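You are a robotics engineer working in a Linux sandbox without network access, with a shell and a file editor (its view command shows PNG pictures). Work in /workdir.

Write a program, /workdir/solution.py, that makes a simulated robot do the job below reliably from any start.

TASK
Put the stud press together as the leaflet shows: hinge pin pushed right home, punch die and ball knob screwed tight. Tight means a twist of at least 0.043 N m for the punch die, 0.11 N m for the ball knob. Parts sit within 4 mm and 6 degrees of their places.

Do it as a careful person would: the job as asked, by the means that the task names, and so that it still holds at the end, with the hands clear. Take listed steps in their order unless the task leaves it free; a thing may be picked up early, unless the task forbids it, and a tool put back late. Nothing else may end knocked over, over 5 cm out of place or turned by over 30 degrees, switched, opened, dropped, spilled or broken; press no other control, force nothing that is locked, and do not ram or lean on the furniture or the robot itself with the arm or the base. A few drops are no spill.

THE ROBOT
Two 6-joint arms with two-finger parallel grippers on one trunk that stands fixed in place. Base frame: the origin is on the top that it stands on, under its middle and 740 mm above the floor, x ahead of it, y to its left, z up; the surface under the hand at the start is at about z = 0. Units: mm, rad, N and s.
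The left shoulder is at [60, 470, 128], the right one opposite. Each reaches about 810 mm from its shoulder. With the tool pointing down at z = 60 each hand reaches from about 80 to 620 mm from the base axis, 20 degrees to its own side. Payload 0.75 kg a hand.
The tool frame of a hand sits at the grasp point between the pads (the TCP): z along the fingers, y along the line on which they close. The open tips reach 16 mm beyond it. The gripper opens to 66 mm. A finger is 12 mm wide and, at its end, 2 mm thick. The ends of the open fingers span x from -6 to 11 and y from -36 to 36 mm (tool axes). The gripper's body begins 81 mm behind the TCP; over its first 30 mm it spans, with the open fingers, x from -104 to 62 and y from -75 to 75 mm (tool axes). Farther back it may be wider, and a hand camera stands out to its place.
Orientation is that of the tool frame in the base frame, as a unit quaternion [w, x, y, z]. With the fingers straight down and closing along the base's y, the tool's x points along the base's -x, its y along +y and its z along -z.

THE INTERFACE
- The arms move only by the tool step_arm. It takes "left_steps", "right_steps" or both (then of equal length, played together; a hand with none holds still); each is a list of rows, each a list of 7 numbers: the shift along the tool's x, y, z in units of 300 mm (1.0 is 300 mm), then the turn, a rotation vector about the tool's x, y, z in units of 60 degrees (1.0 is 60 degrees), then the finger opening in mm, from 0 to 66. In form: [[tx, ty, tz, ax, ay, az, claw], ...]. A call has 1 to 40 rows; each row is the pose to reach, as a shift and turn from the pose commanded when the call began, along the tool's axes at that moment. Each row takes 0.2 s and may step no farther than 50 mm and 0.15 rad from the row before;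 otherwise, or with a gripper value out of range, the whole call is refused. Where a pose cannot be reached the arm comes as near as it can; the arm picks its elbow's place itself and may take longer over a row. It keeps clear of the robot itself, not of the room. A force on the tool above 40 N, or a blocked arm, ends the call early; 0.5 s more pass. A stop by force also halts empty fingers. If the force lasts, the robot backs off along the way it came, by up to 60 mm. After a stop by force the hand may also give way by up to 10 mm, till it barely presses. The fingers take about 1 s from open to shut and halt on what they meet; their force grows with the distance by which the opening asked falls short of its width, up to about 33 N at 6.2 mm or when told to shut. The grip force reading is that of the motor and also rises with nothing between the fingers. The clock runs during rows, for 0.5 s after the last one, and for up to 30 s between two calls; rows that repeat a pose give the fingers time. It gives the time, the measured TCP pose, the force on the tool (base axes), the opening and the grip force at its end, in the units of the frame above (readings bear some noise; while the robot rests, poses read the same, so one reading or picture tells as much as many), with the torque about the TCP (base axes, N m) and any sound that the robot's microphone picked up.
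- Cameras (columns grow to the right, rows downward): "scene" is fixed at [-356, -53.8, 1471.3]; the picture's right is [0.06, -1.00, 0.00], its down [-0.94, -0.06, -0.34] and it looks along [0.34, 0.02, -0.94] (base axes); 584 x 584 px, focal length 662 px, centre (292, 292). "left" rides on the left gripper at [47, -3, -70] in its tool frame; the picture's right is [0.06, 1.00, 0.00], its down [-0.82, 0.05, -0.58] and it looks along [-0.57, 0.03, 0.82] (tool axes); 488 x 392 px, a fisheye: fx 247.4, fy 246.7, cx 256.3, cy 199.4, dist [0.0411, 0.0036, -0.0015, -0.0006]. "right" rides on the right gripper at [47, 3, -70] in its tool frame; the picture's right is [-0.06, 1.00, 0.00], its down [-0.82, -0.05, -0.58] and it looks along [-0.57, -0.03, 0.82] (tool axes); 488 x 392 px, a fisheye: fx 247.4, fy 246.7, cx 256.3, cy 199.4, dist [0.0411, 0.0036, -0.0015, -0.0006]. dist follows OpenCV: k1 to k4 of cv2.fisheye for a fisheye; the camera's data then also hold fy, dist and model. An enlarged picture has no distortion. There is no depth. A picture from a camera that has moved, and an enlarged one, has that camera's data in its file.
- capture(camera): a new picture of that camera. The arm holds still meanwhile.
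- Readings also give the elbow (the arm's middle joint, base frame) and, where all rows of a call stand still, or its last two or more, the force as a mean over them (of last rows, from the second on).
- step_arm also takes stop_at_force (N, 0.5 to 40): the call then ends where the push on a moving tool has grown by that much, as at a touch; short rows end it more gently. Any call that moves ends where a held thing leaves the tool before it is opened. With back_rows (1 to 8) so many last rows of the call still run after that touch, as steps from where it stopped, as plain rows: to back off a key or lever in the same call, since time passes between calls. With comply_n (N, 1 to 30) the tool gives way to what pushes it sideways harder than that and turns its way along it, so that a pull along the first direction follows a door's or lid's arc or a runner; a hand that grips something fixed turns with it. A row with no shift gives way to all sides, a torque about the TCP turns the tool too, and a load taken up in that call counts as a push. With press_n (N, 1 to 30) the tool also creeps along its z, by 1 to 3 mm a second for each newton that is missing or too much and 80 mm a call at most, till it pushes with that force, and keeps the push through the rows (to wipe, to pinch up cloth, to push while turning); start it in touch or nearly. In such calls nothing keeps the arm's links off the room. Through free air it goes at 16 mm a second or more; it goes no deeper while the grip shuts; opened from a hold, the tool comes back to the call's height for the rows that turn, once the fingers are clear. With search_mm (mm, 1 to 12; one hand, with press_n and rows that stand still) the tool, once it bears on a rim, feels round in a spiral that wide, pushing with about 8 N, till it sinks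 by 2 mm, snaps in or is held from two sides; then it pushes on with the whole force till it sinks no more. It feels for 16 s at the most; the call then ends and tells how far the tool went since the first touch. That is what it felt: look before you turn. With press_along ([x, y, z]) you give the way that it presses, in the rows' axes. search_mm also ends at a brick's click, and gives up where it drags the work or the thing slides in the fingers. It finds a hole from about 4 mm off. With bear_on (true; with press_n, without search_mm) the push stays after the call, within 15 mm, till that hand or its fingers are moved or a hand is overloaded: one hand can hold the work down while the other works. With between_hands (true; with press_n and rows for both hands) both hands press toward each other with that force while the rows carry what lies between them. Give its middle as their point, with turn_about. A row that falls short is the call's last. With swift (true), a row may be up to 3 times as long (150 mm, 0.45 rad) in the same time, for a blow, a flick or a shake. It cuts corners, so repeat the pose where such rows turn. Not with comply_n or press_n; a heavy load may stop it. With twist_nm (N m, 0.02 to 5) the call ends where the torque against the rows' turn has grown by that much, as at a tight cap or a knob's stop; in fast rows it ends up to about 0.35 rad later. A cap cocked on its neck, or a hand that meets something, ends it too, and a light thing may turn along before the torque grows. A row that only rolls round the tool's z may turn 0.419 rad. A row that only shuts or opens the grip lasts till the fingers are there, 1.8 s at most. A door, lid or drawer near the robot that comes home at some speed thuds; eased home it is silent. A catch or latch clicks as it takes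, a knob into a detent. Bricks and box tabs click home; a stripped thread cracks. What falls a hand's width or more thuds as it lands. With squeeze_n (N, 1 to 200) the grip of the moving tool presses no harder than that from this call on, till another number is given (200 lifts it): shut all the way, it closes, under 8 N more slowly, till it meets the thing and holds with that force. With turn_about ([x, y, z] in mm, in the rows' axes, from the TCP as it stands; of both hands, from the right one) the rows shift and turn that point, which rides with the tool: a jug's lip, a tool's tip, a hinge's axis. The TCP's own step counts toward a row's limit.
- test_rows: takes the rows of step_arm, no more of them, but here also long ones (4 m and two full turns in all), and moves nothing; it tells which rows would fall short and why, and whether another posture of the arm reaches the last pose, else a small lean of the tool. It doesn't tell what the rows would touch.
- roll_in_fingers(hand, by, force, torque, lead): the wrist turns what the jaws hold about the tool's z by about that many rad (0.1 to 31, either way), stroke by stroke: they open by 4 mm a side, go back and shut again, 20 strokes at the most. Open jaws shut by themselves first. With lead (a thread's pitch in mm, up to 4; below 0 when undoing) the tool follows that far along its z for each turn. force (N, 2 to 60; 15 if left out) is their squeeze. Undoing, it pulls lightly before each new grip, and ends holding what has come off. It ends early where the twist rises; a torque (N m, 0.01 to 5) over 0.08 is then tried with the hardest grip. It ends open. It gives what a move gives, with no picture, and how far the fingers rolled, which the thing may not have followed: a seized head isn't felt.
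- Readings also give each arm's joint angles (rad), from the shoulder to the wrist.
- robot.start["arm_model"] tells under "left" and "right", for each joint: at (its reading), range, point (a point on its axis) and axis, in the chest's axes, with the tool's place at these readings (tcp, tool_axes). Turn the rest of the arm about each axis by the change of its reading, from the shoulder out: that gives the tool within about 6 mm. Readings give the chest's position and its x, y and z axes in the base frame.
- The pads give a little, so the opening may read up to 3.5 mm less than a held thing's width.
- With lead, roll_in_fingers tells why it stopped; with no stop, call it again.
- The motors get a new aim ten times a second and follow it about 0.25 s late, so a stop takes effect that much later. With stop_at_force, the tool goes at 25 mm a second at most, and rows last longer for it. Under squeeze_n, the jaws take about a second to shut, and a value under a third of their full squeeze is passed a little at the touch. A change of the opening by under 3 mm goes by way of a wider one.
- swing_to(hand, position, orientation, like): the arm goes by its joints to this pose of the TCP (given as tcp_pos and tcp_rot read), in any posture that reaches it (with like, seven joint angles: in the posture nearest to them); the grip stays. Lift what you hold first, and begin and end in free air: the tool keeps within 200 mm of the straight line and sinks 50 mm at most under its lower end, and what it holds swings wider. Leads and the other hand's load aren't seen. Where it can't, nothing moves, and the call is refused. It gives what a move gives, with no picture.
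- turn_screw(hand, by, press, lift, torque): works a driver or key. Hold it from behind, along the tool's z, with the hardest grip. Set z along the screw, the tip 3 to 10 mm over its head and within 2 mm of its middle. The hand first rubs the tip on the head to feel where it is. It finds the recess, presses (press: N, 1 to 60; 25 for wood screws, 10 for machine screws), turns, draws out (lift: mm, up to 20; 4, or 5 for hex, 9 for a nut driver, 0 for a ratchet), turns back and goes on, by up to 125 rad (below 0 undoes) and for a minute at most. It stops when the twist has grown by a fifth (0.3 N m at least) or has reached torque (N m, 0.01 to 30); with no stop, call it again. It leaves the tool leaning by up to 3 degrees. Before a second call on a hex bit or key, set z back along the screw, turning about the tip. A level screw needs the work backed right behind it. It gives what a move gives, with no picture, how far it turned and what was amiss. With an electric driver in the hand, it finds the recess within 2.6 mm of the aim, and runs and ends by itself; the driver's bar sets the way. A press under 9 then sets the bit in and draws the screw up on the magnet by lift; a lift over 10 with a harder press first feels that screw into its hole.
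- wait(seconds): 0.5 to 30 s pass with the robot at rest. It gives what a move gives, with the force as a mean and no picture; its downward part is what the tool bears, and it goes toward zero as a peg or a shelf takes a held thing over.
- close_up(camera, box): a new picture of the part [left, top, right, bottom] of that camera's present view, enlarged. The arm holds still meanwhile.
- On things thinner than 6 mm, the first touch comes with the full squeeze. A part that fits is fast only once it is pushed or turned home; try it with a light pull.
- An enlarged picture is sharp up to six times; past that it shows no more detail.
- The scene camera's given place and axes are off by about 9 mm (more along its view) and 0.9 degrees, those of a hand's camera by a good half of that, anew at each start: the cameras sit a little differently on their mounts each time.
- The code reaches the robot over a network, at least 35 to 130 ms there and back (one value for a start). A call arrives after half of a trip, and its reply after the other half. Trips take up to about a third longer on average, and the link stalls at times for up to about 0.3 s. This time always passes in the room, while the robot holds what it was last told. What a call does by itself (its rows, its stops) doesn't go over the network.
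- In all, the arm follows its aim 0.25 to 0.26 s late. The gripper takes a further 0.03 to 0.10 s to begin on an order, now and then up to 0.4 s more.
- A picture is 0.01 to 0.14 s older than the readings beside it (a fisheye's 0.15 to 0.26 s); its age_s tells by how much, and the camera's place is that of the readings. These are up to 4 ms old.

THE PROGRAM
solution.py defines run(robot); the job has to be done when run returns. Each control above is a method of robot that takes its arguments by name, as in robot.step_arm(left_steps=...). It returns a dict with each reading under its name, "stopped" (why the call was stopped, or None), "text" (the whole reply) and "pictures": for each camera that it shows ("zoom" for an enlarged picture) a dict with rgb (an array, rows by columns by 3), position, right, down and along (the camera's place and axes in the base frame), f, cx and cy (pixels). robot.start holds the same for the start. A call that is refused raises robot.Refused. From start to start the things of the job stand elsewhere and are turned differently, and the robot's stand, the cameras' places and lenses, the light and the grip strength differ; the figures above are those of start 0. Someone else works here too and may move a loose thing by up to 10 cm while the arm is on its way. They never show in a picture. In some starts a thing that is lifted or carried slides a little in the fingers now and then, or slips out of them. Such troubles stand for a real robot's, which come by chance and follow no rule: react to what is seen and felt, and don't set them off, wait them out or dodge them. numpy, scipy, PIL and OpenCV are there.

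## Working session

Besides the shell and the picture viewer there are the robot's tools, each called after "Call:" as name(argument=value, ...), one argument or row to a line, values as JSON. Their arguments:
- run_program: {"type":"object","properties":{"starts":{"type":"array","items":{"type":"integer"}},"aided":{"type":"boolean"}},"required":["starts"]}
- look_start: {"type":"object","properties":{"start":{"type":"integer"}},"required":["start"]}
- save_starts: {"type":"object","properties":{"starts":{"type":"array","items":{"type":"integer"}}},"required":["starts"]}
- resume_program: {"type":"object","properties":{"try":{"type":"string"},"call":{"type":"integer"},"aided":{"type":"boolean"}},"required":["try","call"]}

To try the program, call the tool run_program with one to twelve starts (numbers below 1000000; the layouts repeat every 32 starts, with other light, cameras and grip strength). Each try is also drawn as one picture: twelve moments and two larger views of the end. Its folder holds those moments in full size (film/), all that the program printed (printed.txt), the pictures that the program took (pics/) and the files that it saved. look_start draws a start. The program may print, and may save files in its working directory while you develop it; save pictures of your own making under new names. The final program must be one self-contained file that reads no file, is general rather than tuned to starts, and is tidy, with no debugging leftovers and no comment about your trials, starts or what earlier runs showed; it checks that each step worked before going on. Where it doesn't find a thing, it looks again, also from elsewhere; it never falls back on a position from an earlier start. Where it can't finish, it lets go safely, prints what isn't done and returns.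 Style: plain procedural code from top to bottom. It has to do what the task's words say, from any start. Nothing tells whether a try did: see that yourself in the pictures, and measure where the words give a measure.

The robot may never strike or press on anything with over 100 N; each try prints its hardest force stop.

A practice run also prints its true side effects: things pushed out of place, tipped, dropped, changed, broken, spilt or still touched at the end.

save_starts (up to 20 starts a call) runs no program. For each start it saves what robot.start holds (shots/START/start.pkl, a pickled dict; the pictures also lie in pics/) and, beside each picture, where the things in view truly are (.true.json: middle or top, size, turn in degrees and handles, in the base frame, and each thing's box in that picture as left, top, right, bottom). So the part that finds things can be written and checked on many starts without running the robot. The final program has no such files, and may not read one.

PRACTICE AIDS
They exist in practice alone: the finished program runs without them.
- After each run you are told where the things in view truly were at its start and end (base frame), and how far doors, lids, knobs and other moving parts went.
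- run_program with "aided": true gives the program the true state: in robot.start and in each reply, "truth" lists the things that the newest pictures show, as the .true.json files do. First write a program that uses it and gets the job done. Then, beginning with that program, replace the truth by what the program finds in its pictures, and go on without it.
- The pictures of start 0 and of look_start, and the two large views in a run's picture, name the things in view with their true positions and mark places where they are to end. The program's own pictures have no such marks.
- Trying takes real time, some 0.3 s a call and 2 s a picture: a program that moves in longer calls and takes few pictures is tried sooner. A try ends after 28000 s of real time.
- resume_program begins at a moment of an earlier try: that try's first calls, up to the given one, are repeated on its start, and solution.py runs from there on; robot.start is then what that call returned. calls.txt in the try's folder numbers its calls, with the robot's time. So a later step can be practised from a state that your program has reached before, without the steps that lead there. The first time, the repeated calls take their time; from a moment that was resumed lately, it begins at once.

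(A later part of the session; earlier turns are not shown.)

```bash
cd /workdir && cat src/h_search.py src/j_frame.py
```

```text
# ---------------------------------------------------------------- finding things

CELL = 2.4
PLAN_X, PLAN_Y = np.arange(-140, 480, CELL), np.arange(-450, 480, CELL)
SWEEP_ABOVE, SWEEP_WIDTH = 19.0, 0.48
SURE = 0.6


def sight_worth(sight):
    """How much a view is worth for a spot on the table, by its steepness and nearness."""
    return ramp(unit(sight)[..., 2], 0.5, 0.8) * ramp(norm(sight), 560, 300)


def sweep(hand, views, centre):
    """Looks down on the part of the table round the centre that the views show least."""
    spots = np.stack(np.meshgrid(PLAN_X[15:-45:6], PLAN_Y[15:-10:6], 12), -1).reshape(-1, 3)
    solids = ROOM[2:] + [solid for name, T in world.items() for solid in placed(MODELS[name]["solids"], T)]
    spots = spots[distance_to(solids, spots, 10) > 1]
    need = 0.06 + 0.94 * ramp(norm(spots[:, :2] - centre[:2]), 290, 120)
    for view in views:
        camera = camera_pose(view)
        shown = in_picture(view, project(view, apply(inv(camera), spots)), 15)
        shown &= ray_depth(screens(view), camera[:3, 3], spots) > 1
        need *= 1 - 0.75 * shown * sight_worth(camera[:3, 3] - spots)
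    targets = spots[link.dice.choice(len(spots), 400, p=need ** 2 / np.sum(need ** 2))]
    poses, cost = viewpoints(hand, targets, (260, 320), (58, 88), 400, SWEEP_ABOVE)
    poses, cost = poses[np.argsort(cost)[:60]], np.sort(cost)[:60]
    axes, gain = poses @ CAMERA @ turn(EX, SWEEP_ABOVE * DEG), []
    for axis in axes:
        X = apply(inv(axis), spots)
        shown = (np.abs(X[:, :2]).max(1) < SWEEP_WIDTH * X[:, 2]) & (ray_depth(solids, axis[:3, 3], spots) > 1)
        gain.append(np.sum(need ** 2 * shown * sight_worth(axis[:3, 3] - spots)))
    best = go_to_best(hand, poses, cost - 25 * np.array(gain) / max(gain, default=1), opening=66, rest=2)
    views.append(zoom(hand, apply(axes[best], 300 * EZ), 300 * SWEEP_WIDTH))


def unexplained(view, name):
    """A coarse picture of how far the view is free, and a mask without the edges of known things."""
    rows, columns = view["rgb"].shape[:2]
    uv = np.stack(np.meshgrid(np.arange(0, columns, 4), np.arange(0, rows, 4)), -1)
    camera, solids = camera_pose(view), screens(view, [name])
    eye = camera[:3, 3]
    depth = ray_depth(solids, eye, apply(camera, pixel_rays(view, uv).reshape(-1, 3))).reshape(uv.shape[:2])
    heed = np.ones((rows, columns), np.float32)
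    for known, T in world.items():
        if known != name:
            points, along, _ = contour(MODELS[known], apply(inv(T), eye))
            shown = ray_depth(solids, eye, apply(T, points)) > 0.98
            strokes = points[shown, None] + np.array([[-2.5], [2.5]]) * along[shown, None]
            strokes = project(view, apply(inv(camera) @ T, strokes))
            cv2.polylines(heed, np.int32(strokes[np.abs(strokes).max((1, 2)) < 999].round()), False, 0, 4)
    return np.minimum(depth, 3000).astype(np.float32), heed


def plan(views, masks, height, colours):
    """What the views agree on at this height: twelve layers of level edges, and one for each colour."""
    points = np.stack(np.meshgrid(PLAN_X, PLAN_Y, height), -1).reshape(len(PLAN_Y), -1, 3)
    total = np.zeros((12 + len(colours), *points.shape[:2]), np.float32)
    weights = np.full(points.shape[:2], 0.3, np.float32)
    for view, (depth, heed) in zip(views, masks):
        camera = camera_pose(view)
        uv, sight = project(view, apply(inv(camera), points)), camera[:3, 3] - points
        weight = sight_worth(sight) * in_picture(view, uv) * (sample(depth, uv / 4) > norm(sight) - 8)
        rows, columns = np.nonzero(weight)
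        if len(rows):
            rows, columns = slice(rows.min(), rows.max() + 1), slice(columns.min(), columns.max() + 1)
            uv, weight = uv[rows, columns], weight[rows, columns]
            uv = cv2.warpAffine(uv, 2 * np.eye(2, 3), (2 * uv.shape[1], 2 * len(uv)), borderMode=cv2.BORDER_REPLICATE)
            rgb = sample(cv2.blur(view["rgb"], (3, 3)), uv)
            total[:12, rows, columns] += edge_layers(rgb, 2, sample(heed, uv))[:, ::2, ::2] * weight
            for layer, (colour, _) in zip(total[12:], colours):
                layer[rows, columns] += colour(rgb[::2, ::2]) * weight
            weights[rows, columns] += weight
    return np.pad(total / weights, ((0, 0), (100, 100), (100, 100)))


def ground_heights(skip):
    """The height of the known things over each cell of the plan."""
    cells = np.stack(np.meshgrid(PLAN_X, PLAN_Y, 0), -1).reshape(-1, 3)
    depth = ray_depth(obstacles(skip, False), 1e6 * EZ, cells)
    return np.float32(1e6 * (1 - depth)).reshape(len(PLAN_Y), -1)


def plan_search(name, views, rests, heights, count):
    """The likeliest poses of a thing, with their scores: one of its `rests`, on ground of one of the heights."""
    model, masks, plans = MODELS[name], [unexplained(view, name) for view in views], {}
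    colours = model.get("colours", [])
    ground, reach = ground_heights([name]), 2 * round(0.6 * model["radius"] / CELL) + 1
    lowest, highest = cv2.erode(ground, np.ones((3, 3))), cv2.dilate(ground, np.ones((reach, reach)))

    def lookup(point, layer):
        height = 4 + 6 * round((point[2] - 4) / 6)
        if height not in plans:
            plans[height] = plan(views, masks, height, colours)
        row, column = 100 + round(point[1] / CELL), 100 + round(point[0] / CELL)
        return plans[height][layer, row:row + len(PLAN_Y), column:column + len(PLAN_X)]

    best, which = np.zeros(ground.shape), np.zeros(ground.shape, int)
    poses = [(moved(T, z=height), height) for height in heights for T in rests]
    for index, (T, height) in enumerate(poses):
        points, along, out = contour(model, apply(inv(T), 1e5 * EZ))
        zone = np.searchsorted([top for _, top in colours], points[:, 2])
        points, along, out = apply(T, points), along @ T[:3, :3].T, out @ T[:3, :3].T
        keep = np.flatnonzero((np.abs(along[:, 2]) < 0.9) & (points[:, 2] < 110 + height))
        keep = keep[np.argsort(azimuth(points[keep] - points[keep].mean(0)))][::len(keep) // 60 + 1]
        sectors = [np.mean([lookup(points[i], layer_of(out[i])) for i in part], 0) for part in np.array_split(keep, 6)]
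        score = np.mean(np.sqrt(np.maximum(sectors, 0)), 0) ** 2
        for k in set(zone[keep]) if colours else ():
            score *= 0.1 + 0.9 * np.mean([lookup(points[i] - 3 * out[i], 12 + k) for i in keep[zone[keep] == k][::3]], 0)
        score *= (lowest < height + 3) & (highest > height - 3)
        which[score > best] = index
        best = np.maximum(best, score)
    peaks = np.argwhere(best >= cv2.dilate(best, np.ones((7, 7))))
    peaks = peaks[np.argsort(-best[tuple(peaks.T)])[:count]]
    return [(best[j, i], moved(poses[which[j, i]][0], PLAN_X[i], PLAN_Y[j])) for j, i in peaks]


def outline_match(view, camera, solids, model, T, shifts, mm):
    """For T moved by each shift: the sum of the edges within so many mm of its outline, and their count."""
    eye, back = camera[:3, 3], inv(camera)
    scale = min(1.0, round(2 / (mm * pixels_per_mm(view, camera, apply(T, model["middle"]))), 1) or 0.1)
    if scale not in view.setdefault("layers", {}):
        small = cv2.resize(view["rgb"], None, fx=scale, fy=scale, interpolation=cv2.INTER_AREA)
        view["layers"][scale] = edge_layers(small, 2)
    layers = view["layers"][scale]
    points, along, _ = contour(model, apply(inv(T), eye))
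    every = len(points) // 120 + 1
    points, along = apply(T, points[::every]), along[::every] @ T[:3, :3].T
    uv = project(view, apply(back, points))
    keep = in_picture(view, uv) & (ray_depth(solids, eye, points) > 0.98)
    layer = (layer_of(project(view, apply(back, points + along)) - uv)[keep] + 6) % 12
    uv = project(view, apply(back, (points[keep] + shifts[:, None]).reshape(-1, 3))).reshape(len(shifts), -1, 2)
    at = np.clip((uv + 0.5) * scale, 0, np.array(layers.shape[:0:-1]) - 1).astype(int)
    return np.sum(layers[layer, at[..., 1], at[..., 0]], 1), keep.sum()


def home_in(name, views, guesses, shifts, doubt, cameras=None, slack=1.0):
    """Fits a thing in the views, from the best of all guesses and shifts. Returns its pose and the share found."""
    model, cameras = MODELS[name], cameras or [camera_pose(view) for view in views]
    solids, starts = [screens(view, [name]) for view in views], []
    for T in guesses:
        sums, counts = zip(*(outline_match(*seen, model, T, shifts, 1.6) for seen in zip(views, cameras, solids)))
        scores = np.sum(sums, 0) / (sum(counts) + 20) * (1 - 0.01 * norm(shifts))
        starts.append((scores.max(), moved(T, *shifts[scores.argmax()])))
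    fits = [fit_edges(views, cameras, solids, model, T, doubt, (2.5, 1.8, 1.2, 0.8, 0.6), slack, guesses[0])
            for _, T in sorted(starts, key=lambda start: -start[0])[:3]]
    T, _, share = max(fits, key=lambda fit: fit[2])
    return T, share


def resting(name, tilt, height, step=360):
    """Poses of a thing tilted about its y with its middle over the origin, turned in steps of so many degrees."""
    T = turn(EY, tilt * DEG) @ shift(*-MODELS[name]["middle"])
    return list(shift(0, 0, height) @ turn(EZ, np.arange(0, 360, step) * DEG) @ T)


# How each thing rests, on ground of which heights.
RESTS = {"die tray": (list(turn(EZ, np.arange(0, 360, 4) * DEG)), [0]),
         "lever tray": (list(turn(EZ, np.arange(0, 360, 4) * DEG)), [0]),
         "lever": (resting("lever", 0, 5, 3), [18]), "ram": ([np.eye(4)], [0, 6]), "punch": (resting("punch", 180, 15.5), [0, 6]),
         "cup": ([shift(0, 0, -15)], [46]), "spring": ([np.eye(4)], [46]), "knob": ([shift(0, 0, 15)], [0, 6]),
         "pin": (resting("pin", 87, 7, 12), [0, 6, 10])}


def rest_doubt(name):
    """How far a thing that was seen roughly may be from where it seemed to be."""
    lean = 0.15 if name == "pin" else 0.004
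    return np.diag([4, 4, 3 if name == "pin" else 1.2, lean, lean, 0.12]) ** 2


def near_poses(name, T):
    """T and the same turned a little about the thing's middle."""
    middle = pose(p=apply(T, MODELS[name]["middle"]))
    yaws = (0, -2, 2) if MODELS[name]["radius"] > 80 else (0, -6, 6) if abs(T[2, 2]) < 0.7 else (0,)
    tilts = (0, -12, 12) if name == "pin" else (0,)
    level = unit(np.cross(EZ, T[:3, 2]))
    return [middle @ turn(EZ, yaw * DEG) @ turn(level, tilt * DEG) @ inv(middle) @ T for yaw in yaws for tilt in tilts]


def showing(views, name, T, count):
    """The views that show the most of a thing at T."""
    rim, worth = apply(T, MODELS[name]["edges"][::len(MODELS[name]["edges"]) // 40 + 1, :3]), []
    for view in views:
        camera = camera_pose(view)
        shown = in_picture(view, project(view, apply(inv(camera), rim)))
        shown &= ray_depth(screens(view, [name]), camera[:3, 3], rim) > 0.98
        worth.append(shown.mean() * np.sqrt(pixels_per_mm(view, camera, rim.mean(0))))
    return [views[i] for i in np.argsort(worth)[::-1][:count] if worth[i] > 0.3 * max(worth)]


def spot(name, views, rests, heights):
    """Where the views show a thing: the candidates with their scores, the best first."""
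    found = []
    for score, T in plan_search(name, views, rests, heights, 1 if "tray" in name else 5):
        best = showing(views, name, T, 4)
        if score > 0.04 and best:
            T, share = home_in(name, best, near_poses(name, T), grid(4, 1.3), rest_doubt(name))
            found.append((score * share ** 2, score, share, T))
    return sorted(found, key=lambda item: -item[0])


def go_and_see(hand, points, distances, elevations, skip=(), earlier=(), apart=45):
    """Takes the camera to where it sees the points best, so many degrees away from the earlier views."""
    middle = np.mean(points, 0)
    poses, cost = viewpoints(hand, middle, distances, elevations, 500, 14)
    eyes, solids = (poses @ CAMERA)[:, :3, 3], surroundings(hand, ["table", *skip])
    for view in earlier:
        along = np.abs(unit(eyes - middle) @ unit(camera_pose(view)[:3, 3] - middle))
        cost += 30 * ramp(np.arccos(along), apart * DEG, 0)
    order = np.argsort(cost)[:80]
    hidden = np.array([np.mean(ray_depth(solids, eyes[i], points) < 0.99) for i in order])
    go_to_best(hand, poses[order], cost[order] + 40 * hidden, rest=2)


def look_closely(hand, name, T):
    """Looks at a thing from two sides and notes its pose. Tells whether it was there, near T."""
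    model, views = MODELS[name], []
    middle, radius = apply(T, model["middle"]), model["radius"] + 18
    axis = apply(T, np.outer(np.linspace(0.1, 1.9, 7), model["middle"]))
    near = max(165, 2 * radius)
    for _ in range(2):
        go_and_see(hand, axis + 4 * EZ, (near, near + 45), (35, 88), [name], views)
        views.append(zoom(hand, middle, radius))
    T, share = home_in(name, views, near_poses(name, T), grid(8, 1.6, levels=(-4, -2, 0, 2, 4)), rest_doubt(name))
    if share > SURE:
        world[name] = T
    return share > SURE


def seek(hand, names, centre):
    """Looks over the table round the centre until it has found the things."""
    views, tried = [], []
    for count in range(14):
        sweep(hand, views, centre)
        for name in [name for name in names if name not in world and count >= 2]:
            for _, score, share, T in spot(name, views, *RESTS[name])[:2]:
                middle = apply(T, MODELS[name]["middle"])
                if share > SURE and score > 0.15:
                    world[name] = T
                    centre = middle if "tray" in name else centre
                elif share > 0.45 and count >= 4 and all(n != name or norm(middle - p) > 12 for n, p in tried):
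                    tried.append((name, middle))
                    look_closely(hand, name, T)
                if name in world:
                    break
            if name not in world and "tray" in name:
                break
        if all(name in world for name in names):
            return
    raise Setback("not found: " + ", ".join(name for name in names if name not in world))


# ---------------------------------------------------------------- setting the frame to rights

# The frame is too heavy to lift. It is slid to where both hands reach all of it, and turned about its pivot.
WORK_YAW, WORK_SPOT = -50 * DEG, np.array([180.0, 15.0, 0.0])
PIVOT = shift(-48, 0, 0)
SPANNER_PLAY = 51 * DEG


def footprint(yaws):
    """Points on the rim of the frame's foot, from its pivot, at each of the yaws."""
    rim = FRAME_OUTLINE["edges"][:, :3]
    return apply(turn(EZ, yaws) @ inv(PIVOT), rim[rim[:, 2] < 5][::3] * (1, 1, 0) + 6 * EZ).reshape(-1, 3)


def plan_frame():
    """Where the frame's pivot should go, by what angle to turn it there, and the loose parts in the way."""
    here, yaw = (world["frame"] @ PIVOT)[:3, 3], azimuth(world["frame"][:3, 0])
    loose = [name for name in ("ram", "punch", "pin", "knob") if name in world]
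    fixed = obstacles(["frame", "table", *loose])
    short, plans = wrap(WORK_YAW - yaw), []
    for angle in (short, short - 2 * np.pi * np.sign(short)):
        swept = footprint(yaw + np.linspace(0, angle, int(abs(angle) / 0.15) + 2))
        for spot_ in [here, *(WORK_SPOT + grid(50, 10))]:
            way = [footprint(yaw) + here + (spot_ - here) * share for share in (0.3, 0.6)]
            points = np.vstack([swept + spot_] + way)
            cost = 60 * ramp(distance_to(fixed, swept + spot_, 25).min(), 22, -8) ** 2 + 1.5 * abs(angle)
            cost += 8 * (norm(spot_ - WORK_SPOT) / 40) ** 2 + 0.05 * norm(spot_ - here) + 4 * (norm(spot_ - here) > 0)
            blocking = [name for name in loose
                        if distance_to(placed(MODELS[name]["solids"], world[name]), points, 20).min() < 16]
            plans.append((cost + 12 * len(blocking), spot_, angle, blocking, points))
    return min(plans, key=lambda plan_: plan_[0])[1:]


def refind_frame(hand, guess):
    """Finds the frame again near the guess, after it has moved."""
    guesses = guess @ PIVOT @ turn(EZ, np.arange(-32, 33, 8) * DEG) @ inv(PIVOT)
    for _ in range(3):
        world["frame"] = guess
        go_to_best(hand, *viewpoints(hand, apply(guess, (-40, 0, 100)), (260, 320), (25, 55)), rest=2)
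        del world["frame"]
        if search_frame(snap(hand), guesses, 40):
            return
    find_frame(hand)


def turn_frame(angle):
    """Turns the frame on the spot, with the open fingers as a spanner across its arm."""
    pivot = world["frame"] @ PIVOT
    hand = min(HANDS, key=lambda side: norm(SHOULDER[side] - pivot[:3, 3]))
    roll = angle + np.sign(angle) * SPANNER_PLAY
    tools = pivot @ shift(0, 0, 147) @ turn(EZ, np.array([0, np.pi])) @ turn(EX, np.pi)
    ends = rough_joints(hand, tools)[:, 5, None] - [0, roll]
    tool = tools[go_to_best(hand, back(tools, 45), np.abs(ends).max(1), opening=66)]
    settle(hand, back(tool, 45), 2, 3)
    slide(hand, tool, 10)
    for part in np.linspace(0, roll, int(abs(roll) / 0.9) + 2)[1:]:
        sunk = tool[2, 3] + tool_pose(hand, arms[hand].goal)[2, 3] - tool_pose(hand)[2, 3]
        slide(hand, moved(tool, z=max(sunk - tool[2, 3], -10)) @ turn(EZ, -part), 15, lean=True)
    slide(hand, tool_pose(hand) @ turn(EZ, np.sign(angle) * (SPANNER_PLAY - 0.05)), 15)
    guess = standing(*tool_pose(hand)[:2, 3], 0, azimuth(pivot[:3, 0]) + angle) @ inv(PIVOT)
    slide(hand, back(tool_pose(hand), 45), 10)
    refind_frame(hand, guess)
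    park(hand)


def drag_frame(way):
    """Slides the frame by its anvil, low enough not to tip it."""
    tools = (world["frame"] @ SPINS[:, None] @ round_grasps(27, [-45, -55], 9)).reshape(-1, 4, 4)
    costs = {}
    for hand in HANDS:
        costs[hand] = rate_poses(hand, approach(tools), surroundings(hand), 56, want=8, need=0.5)
        costs[hand] += rate_poses(hand, approach(moved(tools, *way)), surroundings(hand, ["frame"]), 56, need=3)
        costs[hand] += 0.2 * np.abs(tools[:, :3, 1] @ way)
    hand = min(HANDS, key=lambda side: costs[side].min())
    tool = tools[go_to_best(hand, back(tools, 45), costs[hand], opening=56)]
    settle(hand, back(tool, 45), 2.5, 2)
    reach_in(hand, tool)
    drive(hand, [], 0, rest=1)
    start = aim = tool_pose(hand)
    for _ in range(10):
        left = way - (tool_pose(hand) - start)[:3, 3] * (1, 1, 0)
        if norm(left) < 6 or norm((aim - tool_pose(hand))[:3, 3]) > 70 or arms[hand].gap < 30:
            break
        aim = moved(aim, *unit(left) * min(norm(left) + 4, 20))
        if slide(hand, aim, 5, lean=True)["stopped"]:
            break
    gone = (tool_pose(hand) - start)[:3, 3] * (1, 1, 0)
    guess = moved(world["frame"] @ turn(EZ, 0.0075 * gone @ world["frame"][:3, 1]), *gone)
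    let_go(hand, 56)
    refind_frame(hand, guess)
    park(hand)


def set_frame():
    """Brings the frame to its working stand."""
    for _ in range(8):
        spot_, angle, blocking, _ = plan_frame()
        way = spot_ - (world["frame"] @ PIVOT)[:3, 3]
        if blocking:
            raise Setback(f"in the way: {blocking}")
        elif norm(way) > 14:
            drag_frame(way)
        elif abs(angle) > 7 * DEG:
            turn_frame(np.clip(angle, -1.8, 1.8))
        else:
            return
```

```bash
cd /workdir && cat dev/harness.py dev/build.py dev/last.sh dev/vw.py dev/ed.py dev/core.py; for i in 18 19; do echo "#### exp$i"; cat dev/exp$i.py; done
```

```text
import sys,traceback
DEV=SimpleNamespace(n=0,t=0,truth={},views=[],last=None,t0=time.time())
def log(*a):
    with open('log.txt','a') as f: print(f'[{DEV.n} {DEV.t:.0f}s]',*[np.round(x,2) if isinstance(x,(float,np.floating)) else x for x in a],file=f)
NAMES={'stud press frame':'frame','cup die':'cup','return spring':'spring','press lever':'lever','hinge pin':'pin','punch die':'punch','ball knob':'knob','stud press leaflet':'leaflet'}
def _note(r):
    for t in r.get('truth') or []: DEV.truth[NAMES.get(t['name'],t['name'])]=t
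    if 't' in r: DEV.t=r['t']
    DEV.last=r
def extra(r): return [l for l in r['text'].split('\n') if l and not l.startswith(('left_','right_','chest','t:','left joints','right joints'))]
class Proxy:
    def __init__(s,r): s.r=r; s.start=r.start; s.Refused=r.Refused; _note(r.start)
    def __getattr__(s,k):
        def f(**kw):
            DEV.n+=1; r=getattr(s.r,k)(**kw); _note(r)
            if 'left_tcp_pos' in r:
                with open('moves.pkl','ab') as f: pickle.dump((DEV.n,k,kw,{a:b for a,b in r.items() if a not in('pictures','truth','text')}),f)
            if k not in('capture','close_up') and (extra(r) or r.get('stopped')): log('   >',k,{a:b for a,b in kw.items() if 'steps' not in a},r.get('stopped'),extra(r))
            return r
        return f
_as_view=as_view
def as_view(hand,picture):
    v=_as_view(hand,picture); v['n']=DEV.n
    os.makedirs('views',exist_ok=True)
    pickle.dump(dict(v,rgb=picture['rgb'],truth=dict(DEV.truth),world=dict(world),arms={h:dict(vars(a)) for h,a in arms.items()}),open(f'views/{DEV.n:04d}.pkl','wb'))
    return v
def checkpoint(tag,**more):
    pickle.dump(dict(n=DEV.n,arms={h:vars(a) for h,a in arms.items()},world=world,survey=vars(survey),truth=DEV.truth,more=more,mounted=list(mounted),job=vars(job) if 'job' in globals() else {}),open(f'cp_{tag}.pkl','wb')); log('CHECKPOINT',tag,'call',DEV.n,'real',round(time.time()-DEV.t0))
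def restore(path):
    d=pickle.load(open(path,'rb')); DEV.n=d['n']; DEV.truth=d['truth']
    for h in HANDS: vars(arms[h]).update(d['arms'][h])
    world.clear(); world.update(d['world']); vars(survey).update(d['survey']); mounted[:]=d.get('mounted',[])
    if 'job' in globals(): vars(job).update(d['job'])
    return d['more']
def begin(robot):
    link.robot=Proxy(robot)
    if 'left_tcp_pos' in robot.start: take_readings(robot.start)
def truth(*names):
    link.robot.capture(camera='scene'); F=world.get('frame',np.eye(4))
    log('TRUTH',[(n,DEV.truth[n]['centre'],'in frame',apply(inv(F),DEV.truth[n]['centre']).round(1).tolist(),DEV.truth[n]['yaw'],DEV.truth[n]['tilt']) for n in names if n in DEV.truth])
def st(h,tag='',ref=None):
    a=arms[h]; T=tool_pose(h); F=world['frame']
    log(tag,h[0],'tcp(frame)',apply(inv(F),T[:3,3]).round(1),'lag',(offset(T,tool_pose(h,a.goal))*[1,1,1,57,57,57]).round(1),'F',(a.force@F[:3,:3]).round(1),'T',(a.torque@F[:3,:3]).round(2),'gap',a.gap,a.squeeze)
def true_frame():
    t=DEV.truth['frame']; return standing(*t['centre'][:2],0,(t['yaw']-90)*DEG)@inv(FRAME_MIDDLE)
def truth_world(hand,names=None):
    S=SHOULDER[hand]; a=azimuth((world['frame']@FRAME_MIDDLE)[:3,3]-S)-azimuth(np.array(DEV.truth['frame']['centre'])-S)
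    M=shift(*S)@turn(EZ,a)@shift(*-S)
    for n,t in DEV.truth.items():
        if n=='frame' or (names and n not in names): continue
        c=t['centre']; y=t['yaw']*DEG
        if n in('die tray','lever tray'): T=standing(c[0],c[1],0,y+np.pi/2)
        elif n=='leaflet': T=standing(c[0],c[1],0,y+np.pi/2)@shift(-96,0,0)
        elif n=='lever': T=standing(c[0],c[1],23,y-np.pi/2)@shift(-95,-2.5,0)@turn(EZ,-18*DEG)
        elif n=='knob': T=shift(c[0],c[1],c[2]-1)
        elif n=='pin': T=standing(*c,y)@turn(EX,t['tilt']*DEG)@shift(0,0,-28)
        else: T=standing(c[0],c[1],t['foot_top_z'][0])
        world[n]=M@T
def watch(h,point,elev=(5,25),dist=(150,220),r=50,direction=None):
    poses,cost=viewpoints(h,point,dist,elev,600,14)
    eyes=(poses@CAMERA)[:,:3,3]; S=surroundings(h,['table'])
    for i,e in enumerate(eyes):
        if (ray_depth(S,e,point+np.array([[0,0,0],[0,0,10],[0,0,-5.]]))<1-22/norm(e-point)).any(): cost[i]+=50
        if direction is not None: cost[i]+=20*angle_between(e-point,direction)
    go_to_best(h,poses,cost,rest=2); return peek(h,point,r)
def peek(h,point,r=50):
    return zoom(h,point,r)
def start(robot,cp=None):
    begin(robot)
    S=pickle.load(open(os.path.dirname(cp)+'/lens.pkl','rb')) if cp else {h:{k:v for k,v in robot.start['pictures'][h].items() if k!='rgb'} for h in HANDS}
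    DEV.lens=S; pickle.dump(S,open('lens.pkl','wb'))
    if cp:
        m=restore(cp)
        if "left_tcp_pos" in robot.start: take_readings(robot.start)
        for h in HANDS: arms[h].lens,arms[h].size={k:S[h][k] for k in ("f", "fy", "cx", "cy", "dist", "model")},np.array([488,392])
        return m
    for h in HANDS: as_view(h,robot.start['pictures'][h])
def report(h):
    log(h,'offs',(arms[h].errors[JOINT_LINKS]*57.3).round(2),'mount',(arms[h].errors[-6:]*[1,1,1,57,57,57]).round(1),'frame err',(offset(true_frame(),world['frame'])[[0,1,5]]*[1,1,57]).round(1) if 'frame' in DEV.truth else '',[(round(float(s['share']),2),round(float(s['misfit']),1)) for s in survey.sightings if s['hand']==h])

def traced(name,fmt=lambda r,*a,**k: r):
    f=globals()[name]
    def g(*a,**k):
        r=f(*a,**k); log(name,fmt(r,*a,**k)); return r
    globals()[name]=g
traced('spot',lambda r,n,*a,**k:(n,[(round(float(x[1]),2),round(float(x[2]),2),apply(x[3],MODELS[n]['middle']).round().tolist()) for x in r[:2]]))
traced('look_closely',lambda r,h,n,*a:(n,r))
traced('search_frame',lambda r,*a:(r,round(float(survey.sightings[-1]['share']),2) if r else ''))
def compare(*names):
    link.robot.capture(camera='scene')
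    for n in names or world:
        if n in DEV.truth and n in world: log('  cmp',n,(apply(world[n],MODELS[n]['middle'])-DEV.truth[n]['centre']).round(1),'yaw',round(azimuth(world[n][:3,0])/DEG),DEV.truth[n]['yaw'])

_home_in=home_in
def home_in(name,views,guesses,shifts,doubt,cameras=None,slack=1.0):
    T,sh=_home_in(name,views,guesses,shifts,doubt,cameras,slack)
    if len(views)<=2:
        log('     fit',name,[v['n'] for v in views],round(float(sh),2),'moved',(offset(guesses[0],T)*[1,1,1,57,57,57]).round(1))
        os.makedirs('fits',exist_ok=True)
        for v,c in zip(views,cameras or [camera_pose(v) for v in views]): cv2.imwrite(f'fits/{v["n"]:04d}_{name}.png',draw(v,c,[(MODELS[name],T)],1,scr=screens(v,[name])))
    return T,sh
def rel(*names):
    link.robot.capture(camera='scene'); F=true_frame(); t=DEV.truth
    log('   TRUE frame',t['frame']['centre'],t['frame']['yaw']-90,t['frame']['tilt'],[(n,apply(inv(F),t[n]['centre']).round(1).tolist(),t[n]['yaw'],t[n]['tilt']) for n in names if n in t])
def hp(h,tag=''):
    T=inv(world['frame'])@held_pose(h); a=arms[h]; F=world['frame']
    log(tag,a.held,'at',T[:3,3].round(2),'axis',T[:3,2].round(3),'lag',(offset(tool_pose(h),tool_pose(h,a.goal))[:3]@F[:3,:3]).round(1),'F',(a.force@F[:3,:3]).round(1),'gap',a.gap)

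_settle=settle
def settle(hand,target,within=0.8,tries=6,weights=(1,1,1),pivot=np.eye(4)):
    n=DEV.n; m0=offset(tool_pose(hand)@pivot,target@pivot); r=_settle(hand,target,within,tries,weights,pivot); m=offset(tool_pose(hand)@pivot,target@pivot)
    with open('settle.txt','a') as f: print(n,hand[0],within,tries,DEV.n-n,r,round(norm(m0[:3]*weights),1),round(norm(m[:3]*weights),1),arms[hand].drag.round(2),file=f)
    return r
import glob,sys
s=''.join(open(f).read() for f in sorted(glob.glob('/workdir/src/[a-z]_*.py')))
if len(sys.argv)>1: s+=''.join(open(f'/workdir/dev/{n}.py').read() for n in ['tools','harness']+sys.argv[1:])
compile(s,'solution.py','exec'); open('/workdir/solution.py','w').write(s); print(len(s.split('\n')),'lines')
#!/bin/bash
# last.sh [n fits] [cols] [width]: log + montage of last fits of newest run
R=${R:-$(ls -d /workdir/runs/* | tail -1)}; echo $R; cut -c1-${3:-260} $R/log.txt | tail -${T:-70}
[ "${1:-0}" != 0 ] && python3 /workdir/dev/mont.py /tmp/m.png ${2:-4} 0.85 $(ls $R/fits/*.png | tail -$1)
exec(open('/workdir/dev/core.py').read())
R=os.environ.get('R') or sorted(os.listdir('/workdir/runs'))[-1]
V=load(R); sel=[int(x) for x in sys.argv[3:]]
V=[v for v in V if v['n'] in sel] if sel and sel[0]>0 else V[sel[0] if sel else 0:]
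sheet([pic(v,float(sys.argv[2]),v['n']) for v in V],int(sys.argv[1]))
def sub(f,a,b,n=1):
    f='/workdir/'+f; s=open(f).read(); assert s.count(a)>=1,(f,a); open(f,'w').write(s.replace(a,b) if n==0 else s.replace(a,b,n))
def cut(f,a,b,new):
    f='/workdir/'+f; s=open(f).read(); i=s.index(a); j=s.index(b,i+1) if b else len(s); open(f,'w').write(s[:i]+new+s[j:])
def add(f,t): open('/workdir/'+f,'a').write(t)
import glob,pickle,sys,time,os,json
for _f in sorted(glob.glob('/workdir/src/[a-z]_*.py')): exec(compile(open(_f).read(),_f,'exec'))
exec(open('/workdir/dev/tools.py').read())
def load(run,n=None,state=True):
    if n is None: return [load(run,int(f[-8:-4]),False) for f in sorted(glob.glob(f'/workdir/runs/{run}/views/*.pkl'))]
    v=pickle.load(open(f'/workdir/runs/{run}/views/{n:04d}.pkl','rb')); v['raw']=v['rgb']; v['rgb']=balanced(v['rgb'],list(v['arms'][v['hand']].get('greens',[])))
    if state: setstate(v)
    return v
def setstate(v):
    for h in HANDS: vars(arms[h]).update(v['arms'][h])
    world.clear(); world.update(v['world'])
def setcp(run,tag):
    d=pickle.load(open(f'/workdir/runs/{run}/cp_{tag}.pkl','rb'))
    for h in HANDS: vars(arms[h]).update(d['arms'][h])
    world.clear(); world.update(d['world']); vars(survey).update(d['survey']); mounted[:]=d.get('mounted',[])
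    if 'job' in globals(): vars(job).update(d['job'])
    if int(run[:3])<=15:
        for g in survey.sightings: g['pose']=g['pose']@shift(0,0,-1.8)
        adjust()
    return d
def tframe(v): t=v['truth']['frame']; return standing(*t['centre'][:2],0,(t['yaw']-90)*DEG)@inv(FRAME_MIDDLE)
def label(im,t): cv2.putText(im,str(t),(4,16),0,0.55,(0,255,255),2); return im
def logged(run):
    V={v['n']:v for v in load(run)}; out={}
    for l in open(f'/workdir/runs/{run}/log.txt'):
        w=l.split()
        if len(w)>3 and w[3]=='sweep': out.setdefault(w[2],[]).append(V[int(w[0][1:])])
        if len(w)>3 and w[2]=='close': out.setdefault(w[3],[]).append(V[int(w[0][1:])])
    return out
def pic(v,sc=1,t=''): return label(cv2.resize(np.clip(v['rgb'],0,255).astype(np.uint8)[...,::-1].copy(),None,fx=sc,fy=sc,interpolation=cv2.INTER_AREA),t)
#### exp18
def lp(h,tag=''):
    a=arms[h]; F=world['frame']; d=offset(F@PLACES['lever'],held_pose(h))
    log(tag,'eye',(d[:3]@F[:3,:3]).round(1),'rot',(d[3:]@F[:3,:3]/DEG).round(1),'lag',(offset(tool_pose(h),tool_pose(h,a.goal))[:3]@F[:3,:3]).round(1),'F',(a.force@F[:3,:3]).round(1),'gap',a.gap)
def run(robot):
    start(robot,'/workdir/runs/037_start12/cp_leverline.pkl'); h='right'; arm=arms[h]; L='left'
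    F=world['frame']; place=F@PLACES['lever']
    g=shift(95,10,0)@turn(EZ,30*DEG)@turn(EX,np.pi)@shift(0,0,-4); arm.grip=inv(g); lp(h)
    P=apply(F,HINGE+np.array([[0,0,13],[0,0,25],[30,0,40],[-12,0,5]]))
    tool=lambda z,y=0: moved(place@shift(0,0,-y),z=z)@inv(arm.grip)
    see=lambda: zoom(L,[P[0],apply(held_pose(h),(80,0,0))],30)
    watch(L,P[1],(5,35),(160,220),70,F[:3,1]); views=[see()]
    for k in range(2): watch(L,P[1],(20,60),(130,180),70,-F[:3,0]*0.8+0.6*EZ)
    log('eye of cam',apply(inv(F),(tool_pose(L)@mount_pose(L))[:3,3]).round())
    views+=[see()]
    log(gauge(h,views,'frame')[0]); lp(h,'gauged')
    for y in (0,0,0.4,-0.4,0.8,-0.8,0,0):
        settle(h,tool(27,y),0.3,6,0.15+0.85*np.abs(F[:3,1]),arm.grip); lp(h,'hover')
        gauge(h,[see()],'frame'); lp(h,f'   gauged {y}')
        roll(h,-0.13,0.03); lp(h,'TRY'); log('IN' if held_pose(h)[2,3]<place[2,3]+18.5 else 'miss'); see()
        roll(h,0.13,0.05)
    for k in range(6):
        settle(h,tool(27),0.3,6,0.15+0.85*np.abs(F[:3,1]),arm.grip); roll(h,-0.13,0.03); lp(h,'TRY')
        if held_pose(h)[2,3]<place[2,3]+18.5: break
        roll(h,0.13,0.05); gauge(h,[see()],'frame')
    else: return
    slide(h,tool(2),2,pivot=arm.grip); lp(h,'down')
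    v=see()
    watch(L,place[:3,3],(-3,6),(110,150),30,F[:3,1])
    views=[v,see()]; log(gauge(h,views,'frame')[0]); lp(h,'gauged')
    settle(h,tool(0),0.5,5,pivot=arm.grip); lp(h,'settled'); peek(L,place[:3,3],20); rel('lever'); checkpoint('leverin')
#### exp19
def pp(h,tag=''):
    a=arms[h]; F=world['frame']; T=inv(F)@held_pose(h)
    log(tag,'tip',(T[:3,3]-HINGE+[0,23.3,0]).round(1),'axis',(T[:3,2]/DEG).round(1)[[0,2]],'lag',(offset(tool_pose(h),tool_pose(h,a.goal))[:3]@F[:3,:3]).round(1),'F',(a.force@F[:3,:3]).round(1),'gap',a.gap)
def run(robot):
    start(robot,'/workdir/runs/038_start12/cp_leverin.pkl'); h='left'; arm=arms[h]; R='right'
    F=world['frame']; place=F@PLACES['pin']; peek(h,apply(F,HINGE),20)
    log(look_closely(h,'pin',world['pin']))
    #log([round(choose_grasp(h,'pin',round_grasps(49,[l],10),28,16,place,(8,45))[1],1) for l in (60,75,90,105,-60,-75,-90,-105)])
    for short in (6,8,10,12):
        tool,c=choose_grasp(h,'pin',round_grasps(48,[90,97,105,112],short),24,16,place,(8,45)); log(short,c)
        if c<20: break
    pass; log(c,(inv(world['pin'])@tool).round(2))
    take(h,'pin',tool,24); st(h,'took'); slide(h,moved(tool_pose(h),z=25),5); rel('pin'); peek(h,held_pose(h)[:3,3]+28*held_pose(h)[:3,2],45)
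    watch(h,apply(F,HINGE+[25,0,5]),(0,25),(170,210),30,F[:3,1])
    for k in range(3):
        log(gauge(R,[zoom(h,apply(F,HINGE+np.array([[0,0,0],[100,0,20]])),25)],'frame')[0]); lp(R,'gauged')
        settle(R,F@PLACES['lever']@inv(arms[R].grip),0.6,5,pivot=arms[R].grip); lp(R,'settled')
    bring(h,place,55,[42,8]); pp(h,'brought'); rel('pin','lever')
    settle(h,tool_for(h,place,44),1,4,pivot=arm.grip); checkpoint('pinline')
    see=lambda: zoom(h,[apply(F,HINGE),apply(held_pose(h),(0,0,50))],22)
    W=1-0.7*np.abs(place[:3,2])
    for k in range(5):
        log(gauge(h,[see()],'frame')[0]); pp(h,'gauged')
        settle(h,tool_for(h,place,42),0.5,5,W,arm.grip); pp(h,'hover')
        slide(h,tool_for(h,place,31),2); pp(h,'TRY'); rel('pin','lever')
        if gap_left(h,place)<35: break
        slide(h,tool_for(h,place,44),2)
    else: return
    see()
    for g in (25,19,13,8):
        slide(h,tool_for(h,place,g),2,lean=True); pp(h,f'gap {g}'); rel('pin','lever'); st(R)
        if gap_left(h,place)>g+9: break
    see(); checkpoint('pinin')
def lp(h,tag=''):
    a=arms[h]; F=world['frame']; d=offset(F@PLACES['lever'],held_pose(h))
    log(tag,'eye',(d[:3]@F[:3,:3]).round(1),'rot',(d[3:]@F[:3,:3]/DEG).round(1),'lag',(offset(tool_pose(h),tool_pose(h,a.goal))[:3]@F[:3,:3]).round(1),'F',(a.force@F[:3,:3]).round(1),'gap',a.gap)
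```

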